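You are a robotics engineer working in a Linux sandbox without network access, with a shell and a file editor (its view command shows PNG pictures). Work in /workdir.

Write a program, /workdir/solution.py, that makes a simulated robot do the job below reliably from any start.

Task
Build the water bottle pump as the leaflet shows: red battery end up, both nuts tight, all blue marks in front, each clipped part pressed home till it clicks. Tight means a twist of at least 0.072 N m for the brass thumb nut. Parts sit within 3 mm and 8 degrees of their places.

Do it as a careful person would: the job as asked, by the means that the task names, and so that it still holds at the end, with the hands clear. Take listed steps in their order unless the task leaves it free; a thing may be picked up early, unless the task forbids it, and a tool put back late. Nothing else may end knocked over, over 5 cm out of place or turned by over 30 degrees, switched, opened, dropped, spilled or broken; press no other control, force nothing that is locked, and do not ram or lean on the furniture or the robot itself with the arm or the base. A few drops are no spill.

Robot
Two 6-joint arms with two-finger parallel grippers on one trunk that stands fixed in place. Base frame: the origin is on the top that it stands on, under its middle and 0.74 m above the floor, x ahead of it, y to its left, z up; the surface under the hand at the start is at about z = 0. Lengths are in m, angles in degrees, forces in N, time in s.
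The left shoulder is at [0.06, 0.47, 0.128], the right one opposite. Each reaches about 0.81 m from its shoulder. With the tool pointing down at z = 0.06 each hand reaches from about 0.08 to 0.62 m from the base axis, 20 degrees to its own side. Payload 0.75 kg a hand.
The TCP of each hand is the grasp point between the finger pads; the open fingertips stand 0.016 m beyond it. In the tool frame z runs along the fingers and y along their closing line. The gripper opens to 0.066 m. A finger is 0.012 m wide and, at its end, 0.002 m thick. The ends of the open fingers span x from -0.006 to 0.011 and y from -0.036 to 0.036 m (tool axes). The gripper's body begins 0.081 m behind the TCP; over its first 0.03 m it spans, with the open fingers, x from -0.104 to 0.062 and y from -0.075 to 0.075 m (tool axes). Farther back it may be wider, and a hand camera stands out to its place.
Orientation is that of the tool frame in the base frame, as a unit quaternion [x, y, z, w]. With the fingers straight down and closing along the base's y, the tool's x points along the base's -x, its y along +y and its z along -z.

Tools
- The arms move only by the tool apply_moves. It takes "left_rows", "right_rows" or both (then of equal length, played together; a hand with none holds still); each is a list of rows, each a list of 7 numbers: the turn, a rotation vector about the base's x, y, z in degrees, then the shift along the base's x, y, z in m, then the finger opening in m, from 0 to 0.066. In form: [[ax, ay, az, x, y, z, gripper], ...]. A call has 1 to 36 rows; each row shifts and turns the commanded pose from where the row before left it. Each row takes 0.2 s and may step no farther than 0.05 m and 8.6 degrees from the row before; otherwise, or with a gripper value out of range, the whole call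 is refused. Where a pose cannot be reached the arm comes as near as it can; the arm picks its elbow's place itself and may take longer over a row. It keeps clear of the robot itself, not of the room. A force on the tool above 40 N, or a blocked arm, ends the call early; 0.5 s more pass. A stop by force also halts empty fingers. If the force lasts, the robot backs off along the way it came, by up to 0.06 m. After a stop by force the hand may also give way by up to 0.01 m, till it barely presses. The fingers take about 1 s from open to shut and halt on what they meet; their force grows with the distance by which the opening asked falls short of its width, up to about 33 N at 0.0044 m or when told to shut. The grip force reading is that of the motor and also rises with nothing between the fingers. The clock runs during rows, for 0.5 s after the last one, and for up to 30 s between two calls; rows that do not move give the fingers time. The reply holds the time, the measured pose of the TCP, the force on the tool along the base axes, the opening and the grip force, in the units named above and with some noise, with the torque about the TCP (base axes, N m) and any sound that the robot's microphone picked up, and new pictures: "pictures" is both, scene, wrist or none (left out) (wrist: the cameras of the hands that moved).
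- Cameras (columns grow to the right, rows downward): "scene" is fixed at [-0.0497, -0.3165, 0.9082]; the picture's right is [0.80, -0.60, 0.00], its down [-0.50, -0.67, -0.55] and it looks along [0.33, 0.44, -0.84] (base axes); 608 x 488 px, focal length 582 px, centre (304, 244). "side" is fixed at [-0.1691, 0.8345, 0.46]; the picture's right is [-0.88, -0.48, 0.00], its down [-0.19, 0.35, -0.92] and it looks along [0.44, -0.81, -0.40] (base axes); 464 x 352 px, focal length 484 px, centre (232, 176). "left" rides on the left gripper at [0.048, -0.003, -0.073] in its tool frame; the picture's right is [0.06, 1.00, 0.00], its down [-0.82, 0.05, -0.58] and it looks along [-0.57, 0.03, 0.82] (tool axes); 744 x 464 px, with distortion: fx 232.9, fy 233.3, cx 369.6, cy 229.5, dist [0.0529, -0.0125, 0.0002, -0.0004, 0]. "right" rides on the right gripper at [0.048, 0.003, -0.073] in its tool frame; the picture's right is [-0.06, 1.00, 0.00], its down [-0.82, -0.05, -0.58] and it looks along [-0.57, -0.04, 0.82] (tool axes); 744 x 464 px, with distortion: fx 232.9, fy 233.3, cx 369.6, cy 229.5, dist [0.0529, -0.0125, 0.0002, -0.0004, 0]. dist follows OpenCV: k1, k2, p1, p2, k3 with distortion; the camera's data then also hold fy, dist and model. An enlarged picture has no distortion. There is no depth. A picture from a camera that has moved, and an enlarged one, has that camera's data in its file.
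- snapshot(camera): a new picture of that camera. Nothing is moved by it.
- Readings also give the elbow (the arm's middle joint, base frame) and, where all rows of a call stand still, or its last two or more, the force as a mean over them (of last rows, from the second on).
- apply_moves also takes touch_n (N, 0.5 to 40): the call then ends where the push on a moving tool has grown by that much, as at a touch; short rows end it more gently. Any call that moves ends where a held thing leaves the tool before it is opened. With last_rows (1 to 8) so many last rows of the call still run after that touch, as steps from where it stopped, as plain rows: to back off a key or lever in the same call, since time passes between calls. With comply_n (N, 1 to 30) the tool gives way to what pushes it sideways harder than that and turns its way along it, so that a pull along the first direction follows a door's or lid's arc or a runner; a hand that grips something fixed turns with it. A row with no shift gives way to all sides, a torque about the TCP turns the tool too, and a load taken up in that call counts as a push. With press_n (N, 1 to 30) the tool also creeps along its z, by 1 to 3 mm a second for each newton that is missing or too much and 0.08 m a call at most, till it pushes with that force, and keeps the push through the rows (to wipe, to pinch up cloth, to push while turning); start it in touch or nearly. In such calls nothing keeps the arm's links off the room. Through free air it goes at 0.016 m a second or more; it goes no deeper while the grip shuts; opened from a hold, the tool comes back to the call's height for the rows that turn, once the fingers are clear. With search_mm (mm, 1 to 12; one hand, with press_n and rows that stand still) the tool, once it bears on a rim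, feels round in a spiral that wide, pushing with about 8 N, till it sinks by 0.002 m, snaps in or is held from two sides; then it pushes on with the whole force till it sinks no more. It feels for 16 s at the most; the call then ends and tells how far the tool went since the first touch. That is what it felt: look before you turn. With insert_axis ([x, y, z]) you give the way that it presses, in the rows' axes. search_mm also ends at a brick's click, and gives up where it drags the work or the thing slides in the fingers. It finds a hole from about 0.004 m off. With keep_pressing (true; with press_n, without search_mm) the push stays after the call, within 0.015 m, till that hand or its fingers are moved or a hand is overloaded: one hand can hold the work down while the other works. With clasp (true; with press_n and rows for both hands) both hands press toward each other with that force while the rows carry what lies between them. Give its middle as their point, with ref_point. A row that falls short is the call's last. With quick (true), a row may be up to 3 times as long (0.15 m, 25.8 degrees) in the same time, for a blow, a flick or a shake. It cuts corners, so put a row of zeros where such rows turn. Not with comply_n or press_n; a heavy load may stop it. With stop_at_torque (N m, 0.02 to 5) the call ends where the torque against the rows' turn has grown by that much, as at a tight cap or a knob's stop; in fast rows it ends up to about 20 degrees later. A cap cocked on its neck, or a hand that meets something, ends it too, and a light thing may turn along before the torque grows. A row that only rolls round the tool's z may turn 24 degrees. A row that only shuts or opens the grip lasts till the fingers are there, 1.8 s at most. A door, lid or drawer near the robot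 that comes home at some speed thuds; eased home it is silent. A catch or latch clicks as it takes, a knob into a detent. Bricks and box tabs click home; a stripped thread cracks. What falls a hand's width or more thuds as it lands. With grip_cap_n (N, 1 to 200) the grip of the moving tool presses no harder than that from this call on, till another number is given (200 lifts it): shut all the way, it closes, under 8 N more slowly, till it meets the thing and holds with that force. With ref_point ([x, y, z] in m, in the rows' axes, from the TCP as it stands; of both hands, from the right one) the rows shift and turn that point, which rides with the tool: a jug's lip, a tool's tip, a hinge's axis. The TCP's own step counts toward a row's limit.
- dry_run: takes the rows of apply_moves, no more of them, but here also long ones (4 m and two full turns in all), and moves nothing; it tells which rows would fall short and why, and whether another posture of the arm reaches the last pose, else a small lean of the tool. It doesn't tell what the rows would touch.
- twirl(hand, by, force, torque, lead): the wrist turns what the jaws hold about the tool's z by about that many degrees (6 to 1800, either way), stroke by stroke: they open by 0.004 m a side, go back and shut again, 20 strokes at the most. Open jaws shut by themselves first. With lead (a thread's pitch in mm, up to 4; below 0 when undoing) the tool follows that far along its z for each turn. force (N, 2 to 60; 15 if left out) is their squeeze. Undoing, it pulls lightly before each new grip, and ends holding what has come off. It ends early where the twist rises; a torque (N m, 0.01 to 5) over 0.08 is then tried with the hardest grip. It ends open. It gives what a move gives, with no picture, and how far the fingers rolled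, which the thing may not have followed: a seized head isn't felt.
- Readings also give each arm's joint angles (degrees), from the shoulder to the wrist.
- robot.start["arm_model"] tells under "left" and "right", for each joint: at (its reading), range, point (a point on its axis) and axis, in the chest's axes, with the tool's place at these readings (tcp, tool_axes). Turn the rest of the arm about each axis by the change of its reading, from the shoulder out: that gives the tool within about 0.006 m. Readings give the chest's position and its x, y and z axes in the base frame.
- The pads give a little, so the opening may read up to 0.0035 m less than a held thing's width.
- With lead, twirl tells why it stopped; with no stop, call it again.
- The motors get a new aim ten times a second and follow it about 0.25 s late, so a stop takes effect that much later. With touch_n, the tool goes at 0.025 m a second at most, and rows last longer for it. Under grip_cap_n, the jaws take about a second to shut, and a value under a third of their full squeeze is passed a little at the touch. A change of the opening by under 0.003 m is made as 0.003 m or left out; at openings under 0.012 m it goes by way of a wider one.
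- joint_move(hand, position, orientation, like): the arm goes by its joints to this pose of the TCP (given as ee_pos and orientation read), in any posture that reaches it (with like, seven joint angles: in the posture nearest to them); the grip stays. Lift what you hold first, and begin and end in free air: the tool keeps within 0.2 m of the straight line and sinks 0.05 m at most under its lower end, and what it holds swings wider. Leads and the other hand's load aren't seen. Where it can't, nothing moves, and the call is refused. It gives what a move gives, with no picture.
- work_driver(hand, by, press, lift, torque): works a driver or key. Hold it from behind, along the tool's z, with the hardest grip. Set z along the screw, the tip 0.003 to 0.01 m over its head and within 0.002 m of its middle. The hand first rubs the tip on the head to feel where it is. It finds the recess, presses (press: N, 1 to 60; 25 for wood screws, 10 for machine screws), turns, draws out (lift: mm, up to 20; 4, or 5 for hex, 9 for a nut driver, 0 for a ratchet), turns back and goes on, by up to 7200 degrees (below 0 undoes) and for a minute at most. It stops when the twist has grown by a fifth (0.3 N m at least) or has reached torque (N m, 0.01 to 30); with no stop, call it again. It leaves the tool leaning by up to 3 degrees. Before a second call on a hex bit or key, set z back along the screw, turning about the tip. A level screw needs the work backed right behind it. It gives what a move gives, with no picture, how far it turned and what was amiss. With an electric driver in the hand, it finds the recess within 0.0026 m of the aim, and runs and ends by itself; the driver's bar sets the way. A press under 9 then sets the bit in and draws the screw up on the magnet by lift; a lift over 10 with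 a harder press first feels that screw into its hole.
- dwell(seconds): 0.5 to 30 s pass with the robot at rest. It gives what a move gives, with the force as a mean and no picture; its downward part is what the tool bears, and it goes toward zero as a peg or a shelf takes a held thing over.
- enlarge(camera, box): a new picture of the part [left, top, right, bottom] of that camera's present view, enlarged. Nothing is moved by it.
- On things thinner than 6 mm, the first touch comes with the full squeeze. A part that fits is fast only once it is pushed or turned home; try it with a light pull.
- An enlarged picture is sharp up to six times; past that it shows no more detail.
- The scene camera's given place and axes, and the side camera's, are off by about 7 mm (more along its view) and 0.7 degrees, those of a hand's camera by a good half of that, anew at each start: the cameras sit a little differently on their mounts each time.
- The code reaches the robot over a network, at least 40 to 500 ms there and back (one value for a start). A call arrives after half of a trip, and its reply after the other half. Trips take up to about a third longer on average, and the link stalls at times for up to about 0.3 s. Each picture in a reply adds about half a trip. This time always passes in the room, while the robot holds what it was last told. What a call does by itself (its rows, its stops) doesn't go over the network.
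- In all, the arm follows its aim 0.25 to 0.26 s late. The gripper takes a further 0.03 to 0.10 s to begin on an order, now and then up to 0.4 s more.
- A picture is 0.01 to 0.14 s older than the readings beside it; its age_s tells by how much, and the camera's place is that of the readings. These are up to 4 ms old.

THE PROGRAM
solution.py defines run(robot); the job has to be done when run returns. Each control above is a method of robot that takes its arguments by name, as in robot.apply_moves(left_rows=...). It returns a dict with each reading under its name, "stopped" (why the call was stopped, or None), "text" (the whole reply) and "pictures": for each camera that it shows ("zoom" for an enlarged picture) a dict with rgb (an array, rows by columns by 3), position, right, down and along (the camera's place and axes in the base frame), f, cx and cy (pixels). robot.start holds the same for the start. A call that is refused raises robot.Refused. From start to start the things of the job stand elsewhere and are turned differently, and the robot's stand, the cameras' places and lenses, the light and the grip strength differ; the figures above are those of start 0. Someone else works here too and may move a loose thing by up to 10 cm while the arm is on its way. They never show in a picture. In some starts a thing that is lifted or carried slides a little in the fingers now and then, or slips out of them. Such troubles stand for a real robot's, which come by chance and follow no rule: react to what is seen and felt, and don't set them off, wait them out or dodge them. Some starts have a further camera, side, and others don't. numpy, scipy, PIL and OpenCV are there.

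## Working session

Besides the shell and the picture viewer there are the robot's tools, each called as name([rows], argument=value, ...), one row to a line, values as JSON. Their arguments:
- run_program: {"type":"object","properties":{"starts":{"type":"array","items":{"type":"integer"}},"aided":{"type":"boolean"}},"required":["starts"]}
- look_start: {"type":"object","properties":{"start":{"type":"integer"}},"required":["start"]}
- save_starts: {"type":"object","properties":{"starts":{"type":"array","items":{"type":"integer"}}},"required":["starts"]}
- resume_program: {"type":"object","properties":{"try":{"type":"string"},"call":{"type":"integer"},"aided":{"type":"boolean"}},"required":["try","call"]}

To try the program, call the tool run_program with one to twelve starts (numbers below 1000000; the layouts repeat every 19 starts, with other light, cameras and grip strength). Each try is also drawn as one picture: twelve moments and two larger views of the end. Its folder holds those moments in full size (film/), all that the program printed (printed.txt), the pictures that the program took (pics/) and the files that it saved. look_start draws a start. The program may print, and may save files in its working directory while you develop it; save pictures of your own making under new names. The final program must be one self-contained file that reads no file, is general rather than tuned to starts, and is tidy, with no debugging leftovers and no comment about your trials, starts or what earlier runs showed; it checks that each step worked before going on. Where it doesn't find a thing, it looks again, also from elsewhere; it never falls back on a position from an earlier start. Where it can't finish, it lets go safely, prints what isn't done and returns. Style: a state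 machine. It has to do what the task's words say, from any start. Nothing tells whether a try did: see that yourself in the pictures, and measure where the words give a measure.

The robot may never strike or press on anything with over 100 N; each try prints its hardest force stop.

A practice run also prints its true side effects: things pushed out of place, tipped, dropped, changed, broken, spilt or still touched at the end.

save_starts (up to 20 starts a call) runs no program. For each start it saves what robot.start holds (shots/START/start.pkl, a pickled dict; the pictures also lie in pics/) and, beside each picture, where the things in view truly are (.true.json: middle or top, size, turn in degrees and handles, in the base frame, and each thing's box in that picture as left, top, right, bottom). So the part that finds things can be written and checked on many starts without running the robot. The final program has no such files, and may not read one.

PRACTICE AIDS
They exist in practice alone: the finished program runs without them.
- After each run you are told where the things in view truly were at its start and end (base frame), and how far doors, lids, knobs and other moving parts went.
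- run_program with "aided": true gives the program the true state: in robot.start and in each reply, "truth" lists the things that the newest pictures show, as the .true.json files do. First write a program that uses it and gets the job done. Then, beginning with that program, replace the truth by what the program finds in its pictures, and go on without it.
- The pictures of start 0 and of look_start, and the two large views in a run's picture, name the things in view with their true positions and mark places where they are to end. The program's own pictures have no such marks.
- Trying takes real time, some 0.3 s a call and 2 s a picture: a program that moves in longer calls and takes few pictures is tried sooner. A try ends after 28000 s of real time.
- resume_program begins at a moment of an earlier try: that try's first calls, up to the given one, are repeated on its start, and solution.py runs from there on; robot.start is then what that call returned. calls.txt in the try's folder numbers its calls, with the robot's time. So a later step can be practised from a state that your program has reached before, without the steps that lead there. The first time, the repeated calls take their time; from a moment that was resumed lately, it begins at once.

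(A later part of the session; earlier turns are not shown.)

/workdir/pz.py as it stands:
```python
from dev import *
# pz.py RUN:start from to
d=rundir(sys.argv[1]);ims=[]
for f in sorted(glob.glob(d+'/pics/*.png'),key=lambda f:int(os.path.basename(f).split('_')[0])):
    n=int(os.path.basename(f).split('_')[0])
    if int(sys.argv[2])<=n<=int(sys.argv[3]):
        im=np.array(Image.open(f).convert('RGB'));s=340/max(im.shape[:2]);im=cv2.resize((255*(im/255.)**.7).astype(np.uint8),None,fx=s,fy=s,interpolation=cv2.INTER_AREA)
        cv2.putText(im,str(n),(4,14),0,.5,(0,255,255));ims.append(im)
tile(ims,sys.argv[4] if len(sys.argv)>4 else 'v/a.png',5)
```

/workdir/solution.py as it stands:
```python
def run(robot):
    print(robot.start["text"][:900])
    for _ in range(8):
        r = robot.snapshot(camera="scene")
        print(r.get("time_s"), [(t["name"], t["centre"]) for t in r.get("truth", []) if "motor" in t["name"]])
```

resume_program(try="056_start188", call=211, aided=true)

```text
start 188: the program ran to its end; ended at 425 s after 8 calls; force stops 0; side effects: none; picture: runs/058_start188/film.png
truly, at the start (base frame, m): red valve middle [0.446, 0.244, 0.017], turned -175.0 degrees; blue battery middle [0.298, 0.159, 0.042], turned -98.0 degrees; white spacer middle [0.31, 0.2, 0.043], turned -90.0 degrees; white spacer middle [0.31, 0.26, 0.043], turned -90.0 degrees; green circuit board middle [0.395, 0.2, 0.027], turned -90.0 degrees; blue lamp ring middle [0.352, -0.251, 0.013], turned 2.0 degrees; pump head middle [0.364, 0.333, 0.02], turned 57.0 degrees; pump motor middle [0.247, 0.32, 0.021], turned 52.0 degrees; brass thumb nut middle [0.24, -0.065, 0.014], turned -90.0 degrees; brass thumb nut middle [0.24, -0.12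, 0.014], turned -90.0 degrees; black pump shell middle [0.448, 0.023, 0.038], turned -126.0 degrees; grey pump lid middle [0.319, -0.087, 0.022], turned 31.0 degrees; silver key middle [0.314, -0.191, 0.017], turned 34.0 degrees; steel spout middle [0.435, -0.09, 0.016], turned -151.0 degrees; pump base middle [0.345, 0.035, 0.067], turned -90.0 degrees; pump parts board middle [0.325, 0.035, 0.026], turned -90.0 degrees
truly, at the end (base frame, m): red valve middle [0.346, 0.047, 0.057], turned 94.0 degrees; blue battery middle [0.345, 0.02, 0.082], turned -107.0 degrees; white spacer middle [0.31, 0.2, 0.043], turned -90.0 degrees; white spacer middle [0.31, 0.26, 0.043], turned -90.0 degrees; green circuit board middle [0.395, 0.2, 0.027], turned -90.0 degrees; blue lamp ring middle [0.352, -0.251, 0.013], turned 2.0 degrees; pump head middle [0.345, 0.047, 0.066], turned -5.0 degrees; pump motor middle [0.219, 0.311, 0.021], turned 6.0 degrees; brass thumb nut middle [0.24, -0.065, 0.014], turned -90.0 degrees; brass thumb nut middle [0.24, -0.12, 0.014], turned -90.0 degrees; black pump shell middle [0.448, 0.023, 0.038], turned -126.0 degrees; grey pump lid middle [0.319, -0.087, 0.022], turned 31.0 degrees; silver key middle [0.314, -0.191, 0.017], turned 34.0 degrees; steel spout middle [0.435, -0.09, 0.016], turned -151.0 degrees; white towel tub middle [0.293, 0.48, 0.025], turned -90.0 degrees; tea towel middle [0.291, 0.482, 0.02], its own corners [[0.404, 0.407, 0.029], [0.404, 0.556, 0.005], [0.19, 0.556, 0.005], [0.182, 0.411, 0.024]], 25% lying open
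time_s: 423.3
left_ee_pos: [0.2441, 0.2875, 0.0608]
left_orientation: [-0.593, 0.705, 0.234, 0.312]
left_contact_force: [1.4, -0.2, 2.5]
left_ft_torque: [0.07, 0.03, -0.01]
left_grip_width: 0.038
left_grip_force: 0.1
left_joint angles: [64.8, 14.9, 0.0, 117.6, -26.4, 86.8, 156.0]
left_elbow: [0.117, 0.348, 0.403]
right_ee_pos: [0.2967, -0.4837, 0.2511]
right_orientation: [-0.018, 0.999, 0.031, 0.0]
right_contact_force: [1.8, 0.2, 1.0]
right_ft_torque: [-0.04, -0.08, -0.02]
right_grip_width: 0.0661
right_grip_force: 0.0
right_joint angles: [-6.2, -22.7, 0.0, 108.3, 3.5, 94.8, -8.0]
right_elbow: [-0.001, -0.463, 0.4281]
left joints allow a turn about the tool's z of: [330.0, -10.0]
chest position: [-0.0001, -0.0001, 0.128]
chest axes: [[1.0, 0.0, 0.0], [0.0, 1.0, 0.0], [0.0, 0.0, 1.0]]
None [('pump motor', [0.219, 0.311, 0.021])]
None [('pump motor', [0.219, 0.311, 0.021])]
None [('pump motor', [0.219, 0.311, 0.021])]
None [('pump motor', [0.219, 0.311, 0.021])]
None [('pump motor', [0.219, 0.311, 0.021])]
None [('pump motor', [0.219, 0.311, 0.021])]
None [('pump motor', [0.219, 0.311, 0.021])]
None [('pump motor', [0.219, 0.311, 0.021])]
```

```bash
cd /workdir && cp final_solution.py solution.py; export OMP_NUM_THREADS=1 OPENBLAS_NUM_THREADS=1; sed -n 850,905p runs/056_start187/calls.txt | tr '\n' ';'; python3 pz.py 56:187 876 945; grep -n "STANDOFF" src/*.py
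```

```text
850 1671.8 s apply_moves;851 1673.4 s apply_moves;852 1675.6 s apply_moves;853 1675.8 s enlarge;854 1680.3 s apply_moves;855 1680.5 s enlarge;856 1714.8 s apply_moves;857 1720.2 s apply_moves;858 1721.5 s apply_moves;859 1721.8 s enlarge;860 1723.2 s apply_moves;861 1724.6 s apply_moves;862 1725.7 s apply_moves;863 1726.8 s apply_moves;864 1728.3 s apply_moves;865 1729.9 s apply_moves;866 1730.1 s enlarge;867 1735.8 s apply_moves;868 1740.2 s apply_moves;869 1740.4 s enlarge;870 1744.0 s apply_moves;871 1744.2 s enlarge;872 1744.6 s enlarge;873 1751.0 s apply_moves;874 1752.3 s apply_moves;875 1752.5 s enlarge;876 1753.9 s dwell;877 1755.6 s apply_moves;878 1757.5 s dwell;879 1757.8 s enlarge;880 1762.6 s apply_moves;881 1764.8 s apply_moves;882 1768.7 s apply_moves;883 1769.0 s enlarge;884 1772.5 s apply_moves;885 1772.7 s enlarge;886 1773.0 s enlarge;887 1778.4 s apply_moves;888 1779.7 s apply_moves;889 1780.0 s enlarge;890 1781.3 s dwell;891 1783.1 s apply_moves;892 1785.0 s dwell;893 1785.3 s enlarge;894 1789.7 s apply_moves;895 1792.9 s apply_moves;896 1799.1 s apply_moves;897 1799.3 s enlarge;898 1804.5 s apply_moves;899 1804.7 s enlarge;900 1805.1 s enlarge;901 1812.3 s apply_moves;902 1813.7 s apply_moves;903 1814.0 s enlarge;904 1815.4 s dwell;905 1817.1 s apply_moves;src/h_plan.py:7:STANDOFF, HEADROOM = 0.032, 0.014
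src/h_plan.py:125:        back, up = (0.02, HEADROOM + self.part.kind.entry * MM) if touch.at_seat else (STANDOFF, STANDOFF)
src/i_handle.py:46:        self.close_in(arm, touch.tool, way, STANDOFF, 0.024)
src/i_handle.py:141:        self.close_in(arm, touch.tool, touch.tool[:3, 2], STANDOFF, 0)
```

View /workdir/v/a.png

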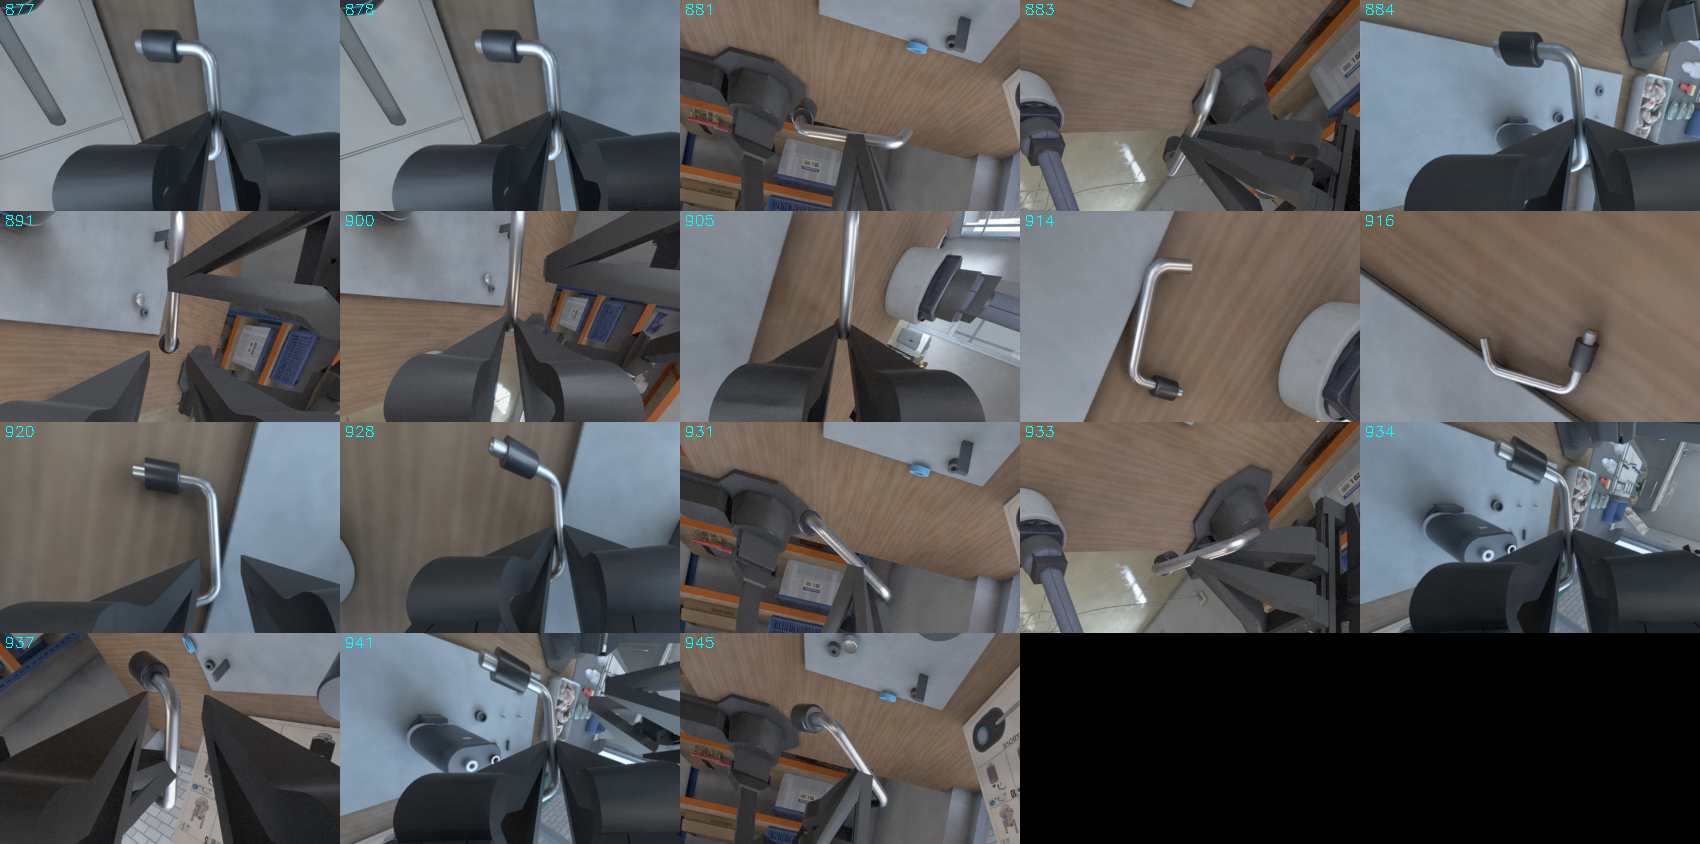

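```bash
cd /workdir && cat src/h_plan.py; cat dev.py
```

```text
# ---------------------------------------------------------------------------
# Planning: which hand takes a part how, and where it has to be put down on the way
# ---------------------------------------------------------------------------

STANDOFF, HEADROOM = 0.032, 0.014
SPINS = np.array([turn(EZ, spin) for spin in range(0, 360, 15)])
MEETINGS = np.vstack([shift(*spot) @ attitudes(0, 20, 40, 65, 90)[k::2] @ pose(DOWN)
                      for k, spot in enumerate([(0.27, 0.03, 0.28), (0.3, 0.12, 0.31)])])
SHOVE_STEP = 0.012
HERE, SEAT = 0, 1


def tilts(tools):
    return np.arccos(np.clip(-tools[..., 2, 2], -1, 1)) / (45 * DEG)


def posture_costs(arm, tools):
    """What speaks against tool poses: their tilt, little room for the joints, and snags that the arm had there."""
    lowest = (tools[..., 2, :3] @ np.vstack(PALM).T).min(-1) + tools[..., 2, 3]
    room = np.zeros_like(lowest)
    possible = (lowest > 4 * MM) & (tilts(tools) < 1.6)
    if possible.any():
        room[possible] = arm.joints(tools[possible])[1]
    costs = 0.3 * tilts(tools) ** 2 + np.exp(-np.abs(room) / (9 * DEG)) + arm.snag_costs(tools)
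    return np.where(room > 3 * DEG, costs, np.inf)


def hands_gap(given, taken):
    """The room between a hand that holds a part and the hand that comes to take it."""
    giver = Body(hand_hulls(round(given.width / MM + 8)), given.T)
    takers = [Body(hand_hulls(round(taken.width / MM + 14)), taken.T @ shift(z=-back)) for back in (0, 0.015, 0.03)]
    return min(one.distance(apply(other.T, other.shape.points)).min()
               for taker in takers for one, other in itertools.permutations((giver, taker)))


@dataclass
class Touch:
    """A hand on a part whose pose is T, and how wide the hand opens there."""
    arm: Arm
    grasp: Grasp
    T: np.ndarray
    at_seat: bool = False
    in_air: bool = False
    opening: float = 0.0

    @property
    def tool(self):
        return self.T @ self.grasp.T


class Planner:
    """The cheapest chain of grasps from where a part is to its seat; room is only checked along promising chains.

    Costs are kept for each station (a pose of the part), pair (an arm with a grasp) and spin (a symmetry)."""

    REGRASP = 0.9

    def __init__(self, cell, part, seat):
        self.cell, self.part, self.obstacles = cell, part, cell.obstacles([part])
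        # A shell whose mark has not been seen has to be put down and looked at on the way.
        self.unsure = part.name == "shell" and not part.mark_seen
        holder = next((arm for arm in cell.arms if arm.part is part), None)
        grounded = [holder.load.T if holder else part.T, seat,
                    *self.rests([turn(EY, tilt) for tilt in part.kind.rests])]
        meetings = MEETINGS @ shift(*-part.shape.middle) if part.kind.passed and not self.unsure else ()
        self.stations = np.array([*grounded, *meetings])
        self.in_air = np.arange(len(self.stations)) >= len(grounded)
        self.spins = SPINS if part.kind.round else SHELL_TURNS[:1 + self.unsure]
        self.grasps = ([replace(holder.grasp, T=inv(holder.hold), cost=0)] if holder else []) + part.kind.grasps
        self.pairs = list(itertools.product(cell.arms, self.grasps))
        self.takers = np.flatnonzero([grasp.final for _, grasp in self.pairs])
        self.clashes = np.array([[0 if giver is not taker and taken.final and not given.final else np.inf
                                  for taker, taken in self.pairs] for giver, given in self.pairs])
        self.costs, self.checked = self.rough_costs(np.arange(len(self.stations))), {}
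        if holder:
            held = cell.arms.index(holder) * len(self.grasps)
            self.costs[HERE], self.costs[:, len(self.grasps) - held] = np.inf, np.inf
            self.costs[HERE, held, 0], self.checked[HERE, held, 0] = 0, None

    def rests(self, ways_up):
        """Poses in which the part could be put down, each of some ways up, at a few free spots."""
        frame, shape, spots = self.cell.frame, self.part.shape, []
        grid = apply(frame, level_grid((-0.21, 0.08), (-0.24, 0.25), 0.015))
        gaps = norm((grid[:, None] - self.obstacles.cells)[..., :2]).min(1)
        stretch = np.max([norm((grid - arm.chain.shoulder)[:, :2]) for arm in self.cell.arms], axis=0)
        for spot in grid[np.argsort(0.4 * stretch - np.minimum(gaps, shape.radius + 0.04)
                                    + 0.3 * np.abs(grid[:, 0] - 0.25))]:
            heights = {floor_height(frame, point) for point in ball(spot, 0.5 * shape.radius + 0.008)}
            if len(heights) == 1 and all(norm(spot - other) > 0.06 for other in spots):
                spots.append(np.r_[spot[:2], heights.pop()])
            if len(spots) == 7:
                break
        for way_up in ways_up:
            for yaw in range(0, 1 if self.part.kind.round and abs(way_up[2, 2]) > 0.9999 else 360, 20):
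                T = turn(EZ, yaw) @ way_up @ shift(*-shape.middle)
                T = shift(z=-apply(T, shape.hull)[:, 2].min()) @ T
                yield from (shift(*spot) @ T for spot in spots)

    def laying(self, arm):
        """A touch at which the part that an arm holds comes down on a free spot, as flat as the hand can lay it."""
        shape, ways_up = self.part.shape, {}
        for T in attitudes(0, 15, 30, 45, 60) @ pose(arm.hold[:3, :3]):
            ways_up.setdefault(tuple(T[2, :3].round(2)), T)
        for T in self.rests(sorted(ways_up.values(), key=lambda T: ((shape.middle - shape.hull) @ T[2, :3]).max())):
            touch = Touch(arm, self.grasps[0], T)
            if posture_costs(arm, touch.tool[None])[0] < 1 and self.is_free(T) and self.extra_cost(touch) < 1:
                return touch
        raise Trouble(f"there is no room to lay the {self.part.name} down")

    def rough_costs(self, stations):
        """The costs at some stations before the room round the hand is checked."""
        holds, costs, final, pinch = map(
            np.array, zip(*((grasp.T, grasp.cost, grasp.final, grasp.is_pinch) for grasp in self.grasps)))
        tools = self.stations[stations, None, None] @ self.spins @ holds[:, None]
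        barred = (np.outer(stations == SEAT, ~final) | np.outer(stations == HERE, final & self.unsure)
                  | np.outer(self.in_air[stations], pinch))
        costs = np.where(barred, np.inf, costs)[..., None] + (stations == SEAT)[:, None, None] * tilts(tools) ** 2
        return np.hstack([costs + posture_costs(arm, tools) for arm in self.cell.arms])

    def extra_cost(self, touch):
        """What the lack of room round a touch adds to its cost; this also chooses its opening."""
        arm, tool, obstacles = touch.arm, touch.tool, self.obstacles
        back, up = (0.02, HEADROOM + self.part.kind.entry * MM) if touch.at_seat else (STANDOFF, STANDOFF)
        if touch.at_seat and arm.part and touch.grasp is self.grasps[0]:
            tool, up = shift(z=2.5 * MM) @ tool, up - 2.5 * MM
        way = np.array([shift(z=2 * MM) @ tool,
                        *(T for t in (0.5, 1) for T in (tool @ shift(z=-t * back), shift(z=t * up) @ tool))])
        q, room = arm.joints(way)
        if room.min() < 2 * DEG or obstacles.forearm_gap(arm, q[0]) < 0:
            return np.inf
        best, cramp = np.inf, 0.5 * np.exp(-min(obstacles.forearm_gap(arm, end) for end in q[-2:]) / (5 * MM))
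        for margin in np.array([3] if touch.at_seat else [7, 4.5, 2.5]) * MM:
            opening = float(np.clip(touch.grasp.width + 2 * margin, 0.013, WIDE_OPEN))
            margin = (opening - touch.grasp.width) / 2
            if 2 * np.exp(-margin / (2 * MM)) < best and obstacles.hand_gap(tool, opening, MM) > 0:
                gaps = np.array([obstacles.hand_gap(T, opening, 0.012) for T in way])
                cost = (2 * np.exp(-min(margin, gaps[0] + MM, *gaps[1:]) / (2 * MM))
                        + 0.2 * np.exp(-gaps / (5 * MM)).sum())
                if gaps.min() > 0.7 * MM and cost < best:
                    best, touch.opening = cost, opening
        return cramp + max(0, best - (0.5 if touch.at_seat else 0.15))

    def is_free(self, T):
        return self.obstacles.body_gap(Body(self.part.shape, shift(z=4 * MM) @ T), 4 * MM) > 2.5 * MM

    def check(self, station, pair, spin):
        touch = Touch(*self.pairs[pair], self.stations[station] @ self.spins[spin],
                      station == SEAT, self.in_air[station])
        self.checked[station, pair, spin] = touch
        if station > SEAT and not self.is_free(touch.T):
            self.costs[station] = np.inf
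        else:
            self.costs[station, pair, spin] += self.extra_cost(touch)

    def cheapest(self):
        """The cost of the cheapest chain, and the stations and pairs along it."""
        edges = self.costs.min(2)
        meetings = self.in_air & np.isfinite(edges[:, self.takers] + edges[SEAT, self.takers]).any(1)
        passing = ((edges + edges[SEAT])[meetings][:, None, self.takers] + self.clashes[:, self.takers]).min(2)
        to_go, steps = edges[SEAT], []
        for _ in range(3):
            offers = edges + np.where(self.in_air[:, None], edges[SEAT], to_go)
            via = edges + offers.min(1)[:, None] + self.REGRASP
            via[meetings] = edges[meetings] + passing + self.REGRASP
            via[HERE], via[SEAT] = np.inf, edges[SEAT]
            to_go = via.min(0)
            steps.insert(0, (via, offers))
        pair = (edges[HERE] + to_go).argmin()
        cost, chain = edges[HERE, pair] + to_go[pair], [(HERE, pair)]
        for via, offers in steps:
            station = via[:, pair].argmin()
            if station == SEAT:
                break
            chain.append((station, pair))
            pair = (offers[station] + (self.clashes[pair] if self.in_air[station] else 0)).argmin()
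            chain.append((station, pair))
        return cost, chain + [(SEAT, pair)]

    def plan(self):
        """The touches along the cheapest way, taking hold and letting go in turn; none if there is no way."""
        while True:
            cost, chain = self.cheapest()
            if np.isinf(cost):
                trace("plan", self.part.name, cost)
                return []
            keys = [(station, pair, self.costs[station, pair].argmin()) for station, pair in chain]
            unchecked = [key for key in keys if key not in self.checked]
            passing = tuple(pair for station, pair in chain if self.in_air[station])
            if passing and hands_gap(*(self.pairs[pair][1] for pair in passing)) < 4.5 * MM:
                self.clashes[passing] = np.inf
            elif not unchecked:
                trace("plan", self.part.name, cost, *(describe(self.checked[key]) for key in keys))
                return [self.checked[key] for key in keys]
            for key in unchecked:
                self.check(*key)

    def taking_cost(self, T, limit):
        """The least cost, up to a limit, of taking the part from a pose."""
        self.stations[HERE] = T
        costs = self.rough_costs(np.array([HERE]))[0]
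        for pair, spin in zip(*np.unravel_index(costs.argsort(None), costs.shape)):
            if costs[pair, spin] < limit:
                limit = min(limit, costs[pair, spin] + self.extra_cost(Touch(*self.pairs[pair], T @ self.spins[spin])))
        return limit

    def pusher(self, contact, move):
        """A touch behind a point of the part from which the fingertips can push that point by a move, or None."""
        start, points, way = self.part.T, apply(self.part.T, self.part.shape.points), unit(move)
        tools = shift(*contact) @ STEEP[STEEP[:, :3, 2] @ way > -0.1] @ shift(*-FINGERTIP)
        moves = np.array([shift(*mark * way) for mark in np.linspace(norm(move), -0.02, 5)])
        choices = [(cost - tool[:3, 2] @ way + 0.5 * abs(tool[:3, 1] @ way), arm, tool) for arm in self.cell.arms
                   for cost, tool in zip(posture_costs(arm, moves[:, None] @ tools).max(0), tools) if cost < 1]
        for _, arm, tool in sorted(choices, key=lambda choice: choice[0]):
            touches = [Touch(arm, Grasp(inv(start) @ tool, 0, 0, False), move @ start) for move in moves]
            if all(self.extra_cost(touch) < 1.2 for touch in touches):
                if Body(hand_hulls(14), touches[-1].tool).distance(points).min() > 4 * MM:
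                    return touches[-1]
        return None

    def pushed(self, way, aside):
        """The point of contact, its move and the part's pose, step by step, for a push `aside` of its middle."""
        T, points = self.part.T, apply(self.part.T, self.part.shape.points)
        levers = points - points.mean(0)
        lever = levers[np.argmin(levers @ way + 3 * norm(np.cross(levers, way) - aside * EZ) + (levers[:, 2] < -MM))]
        contact, inertia = points.mean(0) + lever * [1, 1, 0.75], (levers[:, :2] ** 2).mean() + norm(lever[:2]) ** 2
        berth = min(self.cell.base.distance(points).min() - 2 * MM, 0.02)
        for length in np.arange(1, 10) * SHOVE_STEP:
            spin = rot(EZ * SHOVE_STEP * np.cross(lever, way)[2] / inertia * (aside != 0))
            T = shift(*contact + length * way) @ pose(spin) @ shift(*-contact - (length - SHOVE_STEP) * way) @ T
            lever = spin @ lever
            if not self.is_free(T) or self.cell.base.distance(apply(T, self.part.shape.hull)).min() < berth:
                return
            yield contact, length * way, T

    def shove(self):
        """The touch, the move and the new pose for pushing a low part to where it is much easier to take, or None."""
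        start, shape, found = self.part.T, self.part.shape, None
        *width, height = np.ptp(apply(start, shape.hull), axis=0)
        best = self.taking_cost(start, 4) - 1.2 if height < max(width) else 0
        level = unit(max(start[:3, 1:3].T * [1, 1, 0], key=norm))
        levers = (0, -0.45, 0.45) if shape.radius > 0.03 else (0,)
        for aside, slant, quarter in itertools.product(levers, (0, -18, 18, -36, 36), range(4)):
            for contact, move, T in self.pushed(rot(EZ * (90 * quarter + slant) * DEG) @ level, aside * shape.radius):
                drop = np.ptp([floor_height(self.cell.frame, point)
                               for point in (self.part.middle, *ball(apply(T, shape.middle), 0.01))])
                effort = 6 * norm(move) + 0.01 * abs(slant) + 60 * drop
                if effort < best and (cost := effort + self.taking_cost(T, best - effort)) < best - 0.01:
                    if touch := self.pusher(contact, move + 5 * MM * unit(move)):
                        best, found = cost, (touch, move + 5 * MM * unit(move), T)
        if found:
            trace("shove", self.part.name, best, found[1] / MM, twist_between(start, found[2])[2] / DEG, describe(found[0]))
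        return found
import pickle,glob,os,json,sys
import numpy as np, cv2
from PIL import Image
from lib import *
np.set_printoptions(precision=2,suppress=True,linewidth=200)
def rundir(k):
    if os.path.isdir(str(k)): return k
    if k in (None,'last'): return sorted(glob.glob('/workdir/runs/*'),key=os.path.getmtime)[-1]
    k=str(k)
    if ':' in k:
        a,b=k.split(':'); return sorted(glob.glob(f'/workdir/runs/{int(a):03d}_start{b}'))[0]
    return sorted(glob.glob(f'/workdir/runs/{int(k):03d}_*'))[0]
def load(k=None):
    d=rundir(k); out=[]
    with open(d+'/rec.pkl','rb') as f:
        while True:
            try: out.append(pickle.load(f))
            except EOFError: break
    return out
def chains(s=None):
    s=s or pickle.load(open('/workdir/shots/1/start.pkl','rb'))
    return {h:Chain(s['arm_model'][h],np.array(s['chest position'])) for h in ('left','right')}
def rd(r,h='left'): return pose(Rotation.from_quat(r[h+'_orientation']).as_matrix(),r[h+'_ee_pos'])
def loadp(k=None):
    """records with lazily loaded pictures: p['file']"""
    d=rundir(k);R=load(k)
    import collections
    G=collections.defaultdict(dict)
    for f in glob.glob(d+'/pics/*.png'):
        n,c=os.path.basename(f)[:-4].split('_',1);G[int(n)][c]=f
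    ns=iter(sorted(G))
    for n,kw,r in R:
        if r['pictures']:
            g=G[next(ns,None)]
            for c,p in r['pictures'].items(): p['file']=g.get(c)
    return R
def pic(p):
    return dict(p,rgb=np.array(Image.open(p['file']).convert('RGB')))
def draw(view,bodies,others=(),crop=True,size=460,col=(255,255,0),pad=25):
    E=visible_edges(view,bodies,others,most=3000)
    px=view.project(E[0]);px=px[view.shows(E[0])] if len(px) else px;H,W=view.clear.shape
    l,t,r,b=0,0,W,H
    if crop and len(px):
        l,r=int(max(0,px.real.min()-pad)),int(min(W,px.real.max()+pad));t,b=int(max(0,px.imag.min()-pad)),int(min(H,px.imag.max()+pad))
    s=size/max(r-l,b-t)
    im=(255*(view.rgb[t:b,l:r]/255.)**0.7).astype(np.uint8)
    im=cv2.resize(im,None,fx=s,fy=s,interpolation=cv2.INTER_CUBIC if s>1 else cv2.INTER_AREA)
    for p in px:
        x,y=int((p.real+.5-l)*s),int((p.imag+.5-t)*s)
        if 0<=x<im.shape[1] and 0<=y<im.shape[0]: im[y:y+1+(size>500),x:x+2]=col
    return im
def tile(ims,out,cols=4):
    w=max(i.shape[1] for i in ims);rows=[ims[i:i+cols] for i in range(0,len(ims),cols)]
    hs=[max(i.shape[0] for i in r) for r in rows]
    W=np.zeros((sum(hs),w*min(cols,len(ims)),3),np.uint8);y=0
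    for r,h in zip(rows,hs):
        for k,i in enumerate(r): W[y:y+i.shape[0],k*w:k*w+i.shape[1]]=i
        y+=h
    Image.fromarray(W).save(out)
def undist(p):
    p=pic(p) if p.get('rgb') is None else p
    if 'dist' not in p: return p
    K=np.array([[p['f'],0,p['cx']-.5],[0,p['fy'],p['cy']-.5],[0,0,1]]);K2=K.copy();K2[1,1]=p['f']
    return dict(p,rgb=cv2.undistort(p['rgb'],K,p['dist'],None,K2))
U6=np.array([DEG]*3+[MM]*3)
def trueframe(s): return shift(.345,.035 if int(s)%19 in(4,6,9,12,17,18) else .085,.009)
def ortho(v,T,a,b,ra,rb,res,grid=10,gam=.55):
    """plane through T's origin spanned by axes a (right), b (up); mm"""
    x,y=np.meshgrid(np.arange(*ra,res),np.arange(rb[1],rb[0],-res))
    im=sample(v.rgb,v.project(apply(T,(x[...,None]*a+y[...,None]*b)*MM)));im=(255*(im/255.)**gam).astype(np.uint8);o=im.copy()
    for u in range(-(-ra[0]//grid)*grid,ra[1],grid):
        c=int((u-ra[0])/res);cv2.line(o,(c,0),(c,len(o)),(255,255,0));cv2.putText(im,str(u),(c-10,12),0,.38,(0,255,255))
    for u in range(-(-rb[0]//grid)*grid,rb[1],grid):
        c=int((rb[1]-u)/res);cv2.line(o,(0,c),(o.shape[1],c),(255,255,0));cv2.putText(im,str(u),(0,c-2),0,.38,(0,255,255))
    return cv2.addWeighted(im,.8,o,.2,0)
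import lib
lib.trace=lambda *a:None;lib.UNITS=UNITS=U6;lib.keep=lambda *a:None
def kept(k=None):
    out=[]
    with open(rundir(k)+'/views.pkl','rb') as f:
        while True:
            try: out.append(pickle.load(f))
            except (EOFError,pickle.UnpicklingError): break
    return out
def asview(d):
    c=d['centre']+.5+.5j;v=View(dict(rgb=cv2.imdecode(d['png'],1),f=d['f'],cx=c.real,cy=c.imag),d['T'])
    v.clear=cv2.imdecode(d['clear'],0).astype(np.float32)/255;v.levels[0]*=v.clear[...,None];v.tag=d['tag'];v.grey=d.get('grey',0);return v
def describe(t):
    if t is None: return 'held'
    z = t.tool[:3, 2]; x = t.tool[:3, 0]
    return f"{t.arm.name[0]}({t.tool[0,3]*100:.0f},{t.tool[1,3]*100:.0f} t{angle(z,-EZ)/DEG:.0f}@{np.arctan2(z[1],z[0])/DEG:.0f} x@{np.arctan2(x[1],x[0])/DEG:.0f} p{angle(t.grasp.T[:3,2],-EZ)/DEG:.0f} c{t.grasp.cost} o{(t.opening-t.grasp.width)*500:.1f})"
lib.describe=describe
class Fake:
    Refused=ValueError
def offline(r,n=None,cls=None):
    d=rundir(r);fs=sorted(glob.glob(d+'/ck_*.pkl'),key=lambda f:int(f.split('_')[-1][:-4]));f=fs[-1] if n is None else f'{d}/ck_{n}.pkl'
    n=int(f.split('_')[-1][:-4]);R=load(r);ro=Fake();D=pickle.load(open(f,'rb'))
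    ro.start=D.get('reply') or R[n][2];src=open('/workdir/devhead.py').read();g=dict(vars(lib),_pk=pickle,_NOW=[0,0]);exec(src[src.index('def restore'):src.index('def guarded')],g)
    return g['restore'](cls or lib.Scout,ro,f)
def truecell(s,cls=None,seed=None):
    from tru import things
    ro=Fake();ro.start=pickle.load(open('/workdir/shots/1/start.pkl','rb'));c=(cls or lib.Job)(ro);c.lay_out(trueframe(s));c.fence(CLUTTER)
    N={'board':'circuit'}
    for t in things(s):
        n=t['name'].split()[-1];n=N.get(n,n) if 'parts' not in t['name'] else ''
        p=next((p for p in c.parts if p.name==n and p.T is None),None)
        if p:
            tl=t.get('tilt',0);tl=tl if tl>60 else 0
            p.T=shift(*t['centre'])@turn(EZ,t['yaw']+90)@turn(EY,-tl*(-1 if n=='motor' and 'FLIP' not in os.environ else 1))@shift(*-p.shape.middle)
            if n=='spout':
                Ts=[p.T@shift(*p.shape.middle)@turn(EZ,a)@shift(*-p.shape.middle) for a in range(-25,26)]
                g=[c.zones.distance(apply(T,p.shape.hull)).min() for T in Ts];p.T=shift(z=max(0,-max(g)))@Ts[np.argmax(g)] if tl else p.T
            if 5<t.get('tilt',0)<60: p.T[2,3]=.009
    for a in c.arms:
        if seed is not None: a.calibration.adopt(np.random.default_rng([seed,s,len(a.name)]).normal(size=18)*a.calibration.DOUBT*np.r_[np.ones(6)*.8,np.ones(6)*.4,np.zeros(6)])
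        a.q=c.home(a)
    return c
```

```bash
cd /workdir && cat src/d_vision.py; grep -n "def view" -A22 src/e_arm.py; grep -n "spout" -i src/c_*.py
```

```text
# ---------------------------------------------------------------------------
# Vision: shapes are fitted to the edges in pictures
# ---------------------------------------------------------------------------

def camera_pose(picture):
    axes = np.column_stack([picture["right"], picture["down"], picture["along"]])
    return pose(Rotation.from_matrix(axes).as_matrix(), picture["position"])


def sample(image, pixels):
    """Bilinear samples at pixels given as column + i row; zero outside the image."""
    flat = np.asarray(pixels, np.complex64).ravel()
    padded = np.resize(flat, (-(-len(flat) // 256), 256))
    values = cv2.remap(image, padded.view(np.float32).reshape(-1, 256, 2), None, cv2.INTER_LINEAR)
    return values.reshape(padded.size, -1)[:len(flat)].reshape(np.shape(pixels) + image.shape[2:])


def response(field, pixels, normals):
    """How strongly an edge field shows an edge across the given normals."""
    values, doubled = sample(field, pixels), normals * normals
    return values[..., 0] * doubled.real + values[..., 1] * doubled.imag


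# Each paint's ranges of lightness, saturation and hue, on a log scale and compared with the board.
ANY = (-999, 999)
PAINTS = {"red": (ANY, (0.5, 2), (-8, 16)),
          "brass": (ANY, (0.55, 2), (38, 62)),
          "cream": (ANY, (0.17, 0.48), (34, 52)),
          "green": (ANY, (0.16, 2), (105, 160)),
          "sky": (ANY, (0.3, 2), (-178, -153)),
          "blue": (ANY, (0.33, 2), (-157, -128)),
          "dark": ((-9, -0.4), (-1, 0.22), ANY),
          "white": ((-0.5, 9), (-1, 0.19), ANY),
          "steel": ((-1.1, 9), (-1, 0.3), ANY),
          "gloss": ((-9, 0.1), (-1, 0.55), ANY)}


def log_colour(rgb):
    return np.log(rgb + np.float32(8))


def likeness(colours, paint):
    """How well log colours match a paint, from 0 to 1."""
    red, green, blue = np.moveaxis(colours, -1, 0)
    chroma = red - (green + blue) / 2 + 0.866j * (green - blue)
    result = 1.0
    for value, (low, high), ease in zip((colours.mean(-1), np.abs(chroma), np.angle(chroma, True)),
                                        PAINTS[paint], (0.3, 0.08, 5)):
        result = result * np.clip(0.5 + np.minimum(value - low, high - value) / ease, 0, 1)
    return result


class View:
    """A picture without distortion, the pose T of its camera and its field of colour edges.

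    Pixels are complex numbers.  The field holds each edge's strength at twice its angle."""

    def __init__(self, picture, T, masks=(), grey=0.0):
        self.rgb, self.T, self.f, self.grey = picture["rgb"], T, picture["f"], grey
        self.centre = complex(picture["cx"], picture["cy"]) - (0.5 + 0.5j)
        self.clear = np.ones(self.rgb.shape[:2], np.float32)
        self.clear[:3], self.clear[-3:], self.clear[:, :3], self.clear[:, -3:] = 0, 0, 0, 0
        for corners in masks:
            cv2.fillConvexPoly(self.clear, self.outline(corners), 0)
        tones = cv2.GaussianBlur(np.sqrt(self.rgb.astype(np.float32) + 12), (0, 0), 0.9)
        gx, gy = cv2.Scharr(tones, -1, 1, 0, scale=1 / 32), cv2.Scharr(tones, -1, 0, 1, scale=1 / 32)
        total = np.ones((1, 3), np.float32)
        self.field = cv2.merge([cv2.transform(gx * gx - gy * gy, total), cv2.transform(2 * gx * gy, total)])
        strength = cv2.magnitude(self.field[..., 0], self.field[..., 1])
        self.noise = 8 * np.median(strength[::5, ::5]) + 0.004
        self.levels = {0: self.field * (self.clear / (strength + 2 * self.noise))[..., None]}

    @property
    def eye(self):
        return self.T[:3, 3]

    def blurred(self, sigma):
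        sigma = round(sigma)
        if sigma not in self.levels:
            self.levels[sigma] = cv2.GaussianBlur(self.levels[0], (0, 0), sigma) * np.float32(np.hypot(1, sigma / 2))
        return self.levels[sigma]

    def local(self, points):
        return (points - self.eye) @ self.T[:3, :3]

    def project(self, points):
        local = self.local(points)
        return self.centre + self.f * (local[..., 0] + 1j * local[..., 1]) / np.maximum(local[..., 2], 0.004)

    def ray(self, pixel):
        offset = (pixel - self.centre) / self.f
        return self.T[:3, :3] @ unit(np.array([offset.real, offset.imag, 1]))

    def centrality(self, pixel):
        """1 well inside the picture, less toward its border."""
        height, width = self.clear.shape
        return min(1, 0.3 + min(pixel.real, width - pixel.real, pixel.imag, height - pixel.imag) / 120)

    def outline(self, points):
        """The convex outline of those points that lie before the camera."""
        pixels = self.project(points[self.local(points)[:, 2] > 0.004])
        pixels = np.column_stack([pixels.real, pixels.imag]) if len(pixels) else [[-99, -99]]
        return cv2.convexHull(np.clip(pixels, -3e4, 3e4).astype(np.int32))

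    def colours(self, points):
        return log_colour(sample(self.rgb, self.project(points))) - self.grey

    def scale(self, points):
        """Pixels per metre at the points."""
        return self.f / np.maximum(self.local(points)[..., 2], 0.004)

    def trace(self, points, tangents):
        """Pixels of edge points and the unit normals of the edges in the picture."""
        pixels = self.project(points)
        along = self.project(points + 0.1 * MM * tangents) - pixels
        return pixels, 1j * along / (np.abs(along) + 1e-12)

    def shows(self, points):
        return sample(self.clear, self.project(points)) > 0.99

    def nearest_edges(self, pixels, normals, spread):
        """For each point the offset along its normal of the likeliest edge, and that edge's clarity."""
        reach = int(2.5 * np.max(spread)) + 2
        offsets = np.arange(-reach, reach + 1.0)
        line = pixels[:, None] + offsets * normals[:, None]
        strength = np.sqrt(np.maximum(response(self.field, line, normals[:, None]), 0))
        left, middle, right = strength[:, :-2], strength[:, 1:-1], strength[:, 2:]
        clarity = (middle >= left) * (middle > right) * middle ** 2 / (middle ** 2 + self.noise)
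        merit = clarity * middle ** 0.25 * np.exp(-0.5 * (offsets[1:-1] / spread[:, None]) ** 2)
        best = np.arange(len(pixels)), merit.argmax(1)
        curve = np.maximum(2 * middle[best] - left[best] - right[best], 1e-9)
        return offsets[1:-1][best[1]] + np.clip(0.5 * (right[best] - left[best]) / curve, -1, 1), clarity[best]


def unhidden(view, points, outward, bodies):
    seen = np.ones(len(points), bool)
    for body in bodies:
        seen[seen] = ~body.hides((points + 0.25 * MM * outward)[seen], view.eye)
    return seen


def visible_edges(view, bodies, others=(), most=500, border=60):
    """Points and tangents of the bodies' edges that the view should show."""
    found = []
    for body in bodies:
        points, tangents, outward = body.shape.edges(apply(inv(body.T), view.eye))
        found.append([apply(body.T, points), tangents @ body.T[:3, :3].T, outward @ body.T[:3, :3].T])
    edges = np.concatenate(found, axis=1)
    pixels, (height, width) = view.project(edges[0]), view.clear.shape
    inside = ((np.abs(pixels.real - width / 2) < width / 2 + border)
              & (np.abs(pixels.imag - height / 2) < height / 2 + border))
    across = norm(np.cross(edges[1], unit(edges[0] - view.eye)))
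    edges = edges[:, inside & (across > np.arange(len(across)) * 0.618 % 1)]
    if edges.shape[1] > 2 * most:
        edges = edges[:, np.linspace(0, edges.shape[1] - 1, 2 * most).astype(int)]
    return edges[:2, unhidden(view, edges[0], edges[2], [*bodies, *others])]


def paint_match(views, body, others=()):
    """How well the faces that the views should show have their paints; small patches count for more."""
    points, normals = apply(body.T, body.shape.points), body.shape.normals @ body.T[:3, :3].T
    matches = {}
    for view in views:
        facing = np.flatnonzero(((unit(view.eye - points) * normals).sum(1) > 0.25) & view.shows(points))
        for paint in set(body.shape.paints[facing]):
            chosen = facing[body.shape.paints[facing] == paint]
            chosen = chosen[::1 + len(chosen) // 80]
            chosen = chosen[unhidden(view, points[chosen], normals[chosen], [body, *others])]
            if len(chosen):
                matches.setdefault(paint, []).extend(likeness(view.colours(points[chosen]), paint))
    weights = [np.sqrt(len(values)) for values in matches.values()]
    return np.dot(weights, [np.mean(values) for values in matches.values()]) / max(sum(weights), 1)


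def spread_of(turns, shifts, axes=np.eye(3), lever=np.zeros(3)):
    """Covariance of a twist from deviations (degrees, mm) along `axes`, turning about a point at -lever."""
    basis = np.zeros((6, 6))
    basis[:3, :3] = axes * turns * DEG
    basis[3:, 3:] = axes * shifts * MM
    basis[3:, :3] = np.cross(basis[:3, :3].T, lever).T
    return basis @ basis.T


@dataclass
class Fit:
    T: np.ndarray
    score: float
    count: int
    spread: np.ndarray
    views: int = 1


def refine(sights, start, prior, spread, widths=(1.5, 1.2, 0.8, 0.5, 0.3, 0.2)):
    """Robust least squares for the pose of edges; sights are (view, points, tangents) in the edges' frame."""
    T, stiffness = start, inv(spread)
    result, slack = Fit(T, 0.0, 0, spread), (0.1 if len(sights) == 1 else 0.25) * MM
    for width in widths:
        H, g = stiffness.copy(), stiffness @ twist_between(T, prior)
        agreement, shares = [], []
        for view, points, tangents in sights:
            if len(points) == 0:
                continue
            points, tangents = apply(T, points), tangents @ T[:3, :3].T
            shown = view.shows(points)
            if not shown.any():
                continue
            points = points[shown]
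            pixels, normals = view.trace(points, tangents[shown])
            scale = view.scale(points)
            search = np.clip(max(width * MM, slack) * scale, 0.8 + 1.5 * width, 14)
            offsets, clarity = view.nearest_edges(pixels, normals, search)
            radial = -((pixels - view.centre) * normals.conj()).real / view.f
            pull = scale[:, None] * np.column_stack([normals.real, normals.imag, radial]) @ view.T[:3, :3].T
            J = np.hstack([np.cross(points - T[:3, 3], pull), pull])
            weights = clarity / (1 + (offsets / search) ** 2) ** 2 / (1 + (0.25 * MM * scale) ** 2)
            H += J.T @ (weights[:, None] * J)
            g += J.T @ (weights * offsets)
            agreement.append(clarity * np.exp(-0.5 * offsets ** 2 / (0.6 + (slack * scale) ** 2)))
            bins = (np.angle(normals ** 2) // (np.pi / 6)).astype(int) % 12
            shares.append(np.bincount(bins)[bins] ** -0.5)
            shares[-1] /= shares[-1].mean()
        if not agreement:
            return Fit(T, 0.0, 0, spread)
        T = nudged(T, np.linalg.solve(H, g))
        agreement = np.concatenate(agreement) * np.concatenate(shares)
        result = Fit(T, agreement.sum() / (len(agreement) + 8), len(agreement), inv(H), len(shares))
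    return result


def best_shifts(view, points, tangents, reach):
    """Scores and shifts across the line of sight, up to `reach`, that lay edges well onto the picture."""
    thin = max(1, len(points) // 130)
    points, tangents = points[::thin], tangents[::thin]
    pixels, normals = view.trace(points, tangents)
    scale = np.median(view.scale(points))
    pitch = max(1.5, reach * scale / 14)
    steps = np.arange(-14, 15) * pitch
    steps = steps[np.abs(steps) <= reach * scale + pitch]
    grid = steps + 1j * steps[:, None]
    scores = response(view.blurred(0.6 * pitch), pixels + grid[..., None], normals).mean(-1).astype(np.float32)
    peaks = (scores == cv2.dilate(scores, np.ones((3, 3)))) & (scores > 0.6 * scores.max())
    return [(score, view.T[:3, :2] @ [move.real, move.imag] / scale) for score, move in zip(scores[peaks], grid[peaks])]


def scattered(spread, count):
    """Twists drawn from a covariance, the first of them zero."""
    draws = np.random.default_rng(count).normal(size=(count, 6))
    draws[0] = 0
    return draws @ np.linalg.cholesky(spread).T


def fit_bodies(views, bodies, frame, spread, reach, others=(), tries=3, guesses=1):
    """Fit the pose of a frame that carries the bodies; they may lie `reach` off in the first view."""
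    def sights_at(T):
        moved, back = [Body(body.shape, T @ inv(frame) @ body.T) for body in bodies], inv(T)
        edges = [visible_edges(view, moved, others) for view in views]
        return [(view, apply(back, e[0]), e[1] @ T[:3, :3]) for view, e in zip(views, edges)]

    sights = sights_at(frame)
    view, points, tangents = sights[0]
    starts = []
    if reach > 0 and len(points) > 8:
        middle = points.mean(0)
        ray = unit(apply(frame, middle) - view.eye)
        for twist in scattered(spread, guesses):
            T = nudged(frame, twist)
            aside = apply(frame, middle) - apply(T, middle)
            T = shift(*(aside - ray * (aside @ ray))) @ T
            starts += [(score, shift(*move) @ T)
                       for score, move in best_shifts(view, apply(T, points), tangents @ T[:3, :3].T, reach)]
    starts = [T for _, T in sorted(starts, key=lambda start: -start[0])[:tries]] or [frame]
    best = max((refine(sights, T, frame, spread) for T in starts), key=lambda fit: fit.score)
    return refine(sights_at(best.T), best.T, frame, spread, widths=(0.6, 0.3, 0.2, 0.15, 0.15))


def board_guesses(view):
    """Fits of the board to a picture that shows the table, the best first."""
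    rim = BOARD.solids[0].rim(2)[:2, ::3]
    points, tangents = apply(BOARD.solids[0].at, rim[0]), rim[1]
    places = np.stack(np.meshgrid(np.arange(0.15, 0.56, 0.01), np.arange(-0.3, 0.31, 0.01), BOARD_TOP), -1)
    edges, peaks = view.blurred(5 * MM * view.scale(places.mean((0, 1, 2)))), []
    for yaw in range(-30, 31, 2):
        T = turn(EZ, yaw)
        scores = response(edges, *view.trace(apply(T, points) + places, apply(T, tangents))).mean(-1).astype(np.float32)
        tops = scores == cv2.dilate(scores, np.ones((5, 5)))
        peaks += [(score, shift(*place[0]) @ T) for score, place in zip(scores[tops], places[tops])]
    fits = [fit_bodies([view], [Body(shape, T) for shape in (BOARD, BASE, *HOLDERS)], T, spread_of([0.7, 0.7, 2], 15),
                       0.015, tries=4, guesses=20)
            for _, T in sorted(peaks, key=lambda peak: -peak[0])[:4]]
    return sorted(fits, key=lambda fit: -fit.score)
284:    def view(self, points):
285-        """An enlarged picture of the hand's camera that just holds the points, with the fingers masked."""
286-        lens, local = self.lens, apply(inv(self.camera), points)
287-        rays = local[:, :2] / np.maximum(local[:, 2:], 0.01)
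288-        square = np.minimum((rays ** 2).sum(1, keepdims=True), 4)
289-        bulge = 1 + lens["dist"][0] * square + lens["dist"][1] * square ** 2
290-        pixels = rays * bulge * lens["f"] + [lens["cx"], lens["cy"]]
291-        full = np.array(lens["rgb"].shape[1::-1])
292-        size = np.clip(np.ptp(pixels, axis=0), full[1] / 6, full)
293-        corner = np.clip((pixels.min(0) + pixels.max(0) - size) / 2, 0, full - size)
294-        for _ in range(4):
295-            before = self.T[:3, 3]
296-            picture = self.robot.enlarge(camera=self.name,
297-                                         box=np.r_[corner, corner + size].tolist())["pictures"]["zoom"]
298-            self.q = self.chain.inverse(camera_pose(picture) @ inv(self.calibration.drawn_mount))
299-            if norm(self.T[:3, 3] - before) < 0.8 * MM:
300-                break
301-        masks = [np.vstack([ball(corner, 0.6 * MM) for corner in apply(self.T, finger)])
302-                 for finger in fingers(self.width)]
303-        return View(picture, self.camera, masks, self.grey)
src/c_parts.py:32:SPOUT_LINE = [(0, 0, 23.9), (0, 0, 35.3), (0, 2.5, 40.1), (0, 7.1, 42.65), (0, 56.3, 48.5), (0, 60.8, 47.6),
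src/c_parts.py:34:SPOUT_ARM = unit(np.subtract(SPOUT_LINE[4], SPOUT_LINE[3]))
src/c_parts.py:35:SPOUT = Shape(filled([(2.75, 0.1), (3.82, 1.2), (3.82, 7)], "steel"),
src/c_parts.py:37:              *(bar(a, b, 3.47, "steel") for a, b in zip(SPOUT_LINE, SPOUT_LINE[1:])))
src/c_tkinds.py:97:    spout=Kind(SPOUT, None, (0, 90, -90, 130, -130), (90, -90), 7.75,
src/c_tkinds.py:102:               + grasps((0, 38, 46.3), 6.9, (3.5, 1.8), (45, 65, 85, 125), BROADSIDES, final=False, axis=SPOUT_ARM),
src/c_tkinds.py:111:         ("lid", 0, 122.45), ("spout", 26, 140.7), ("ring", -16, 140.45), ("key", -16, 143.25)]
```

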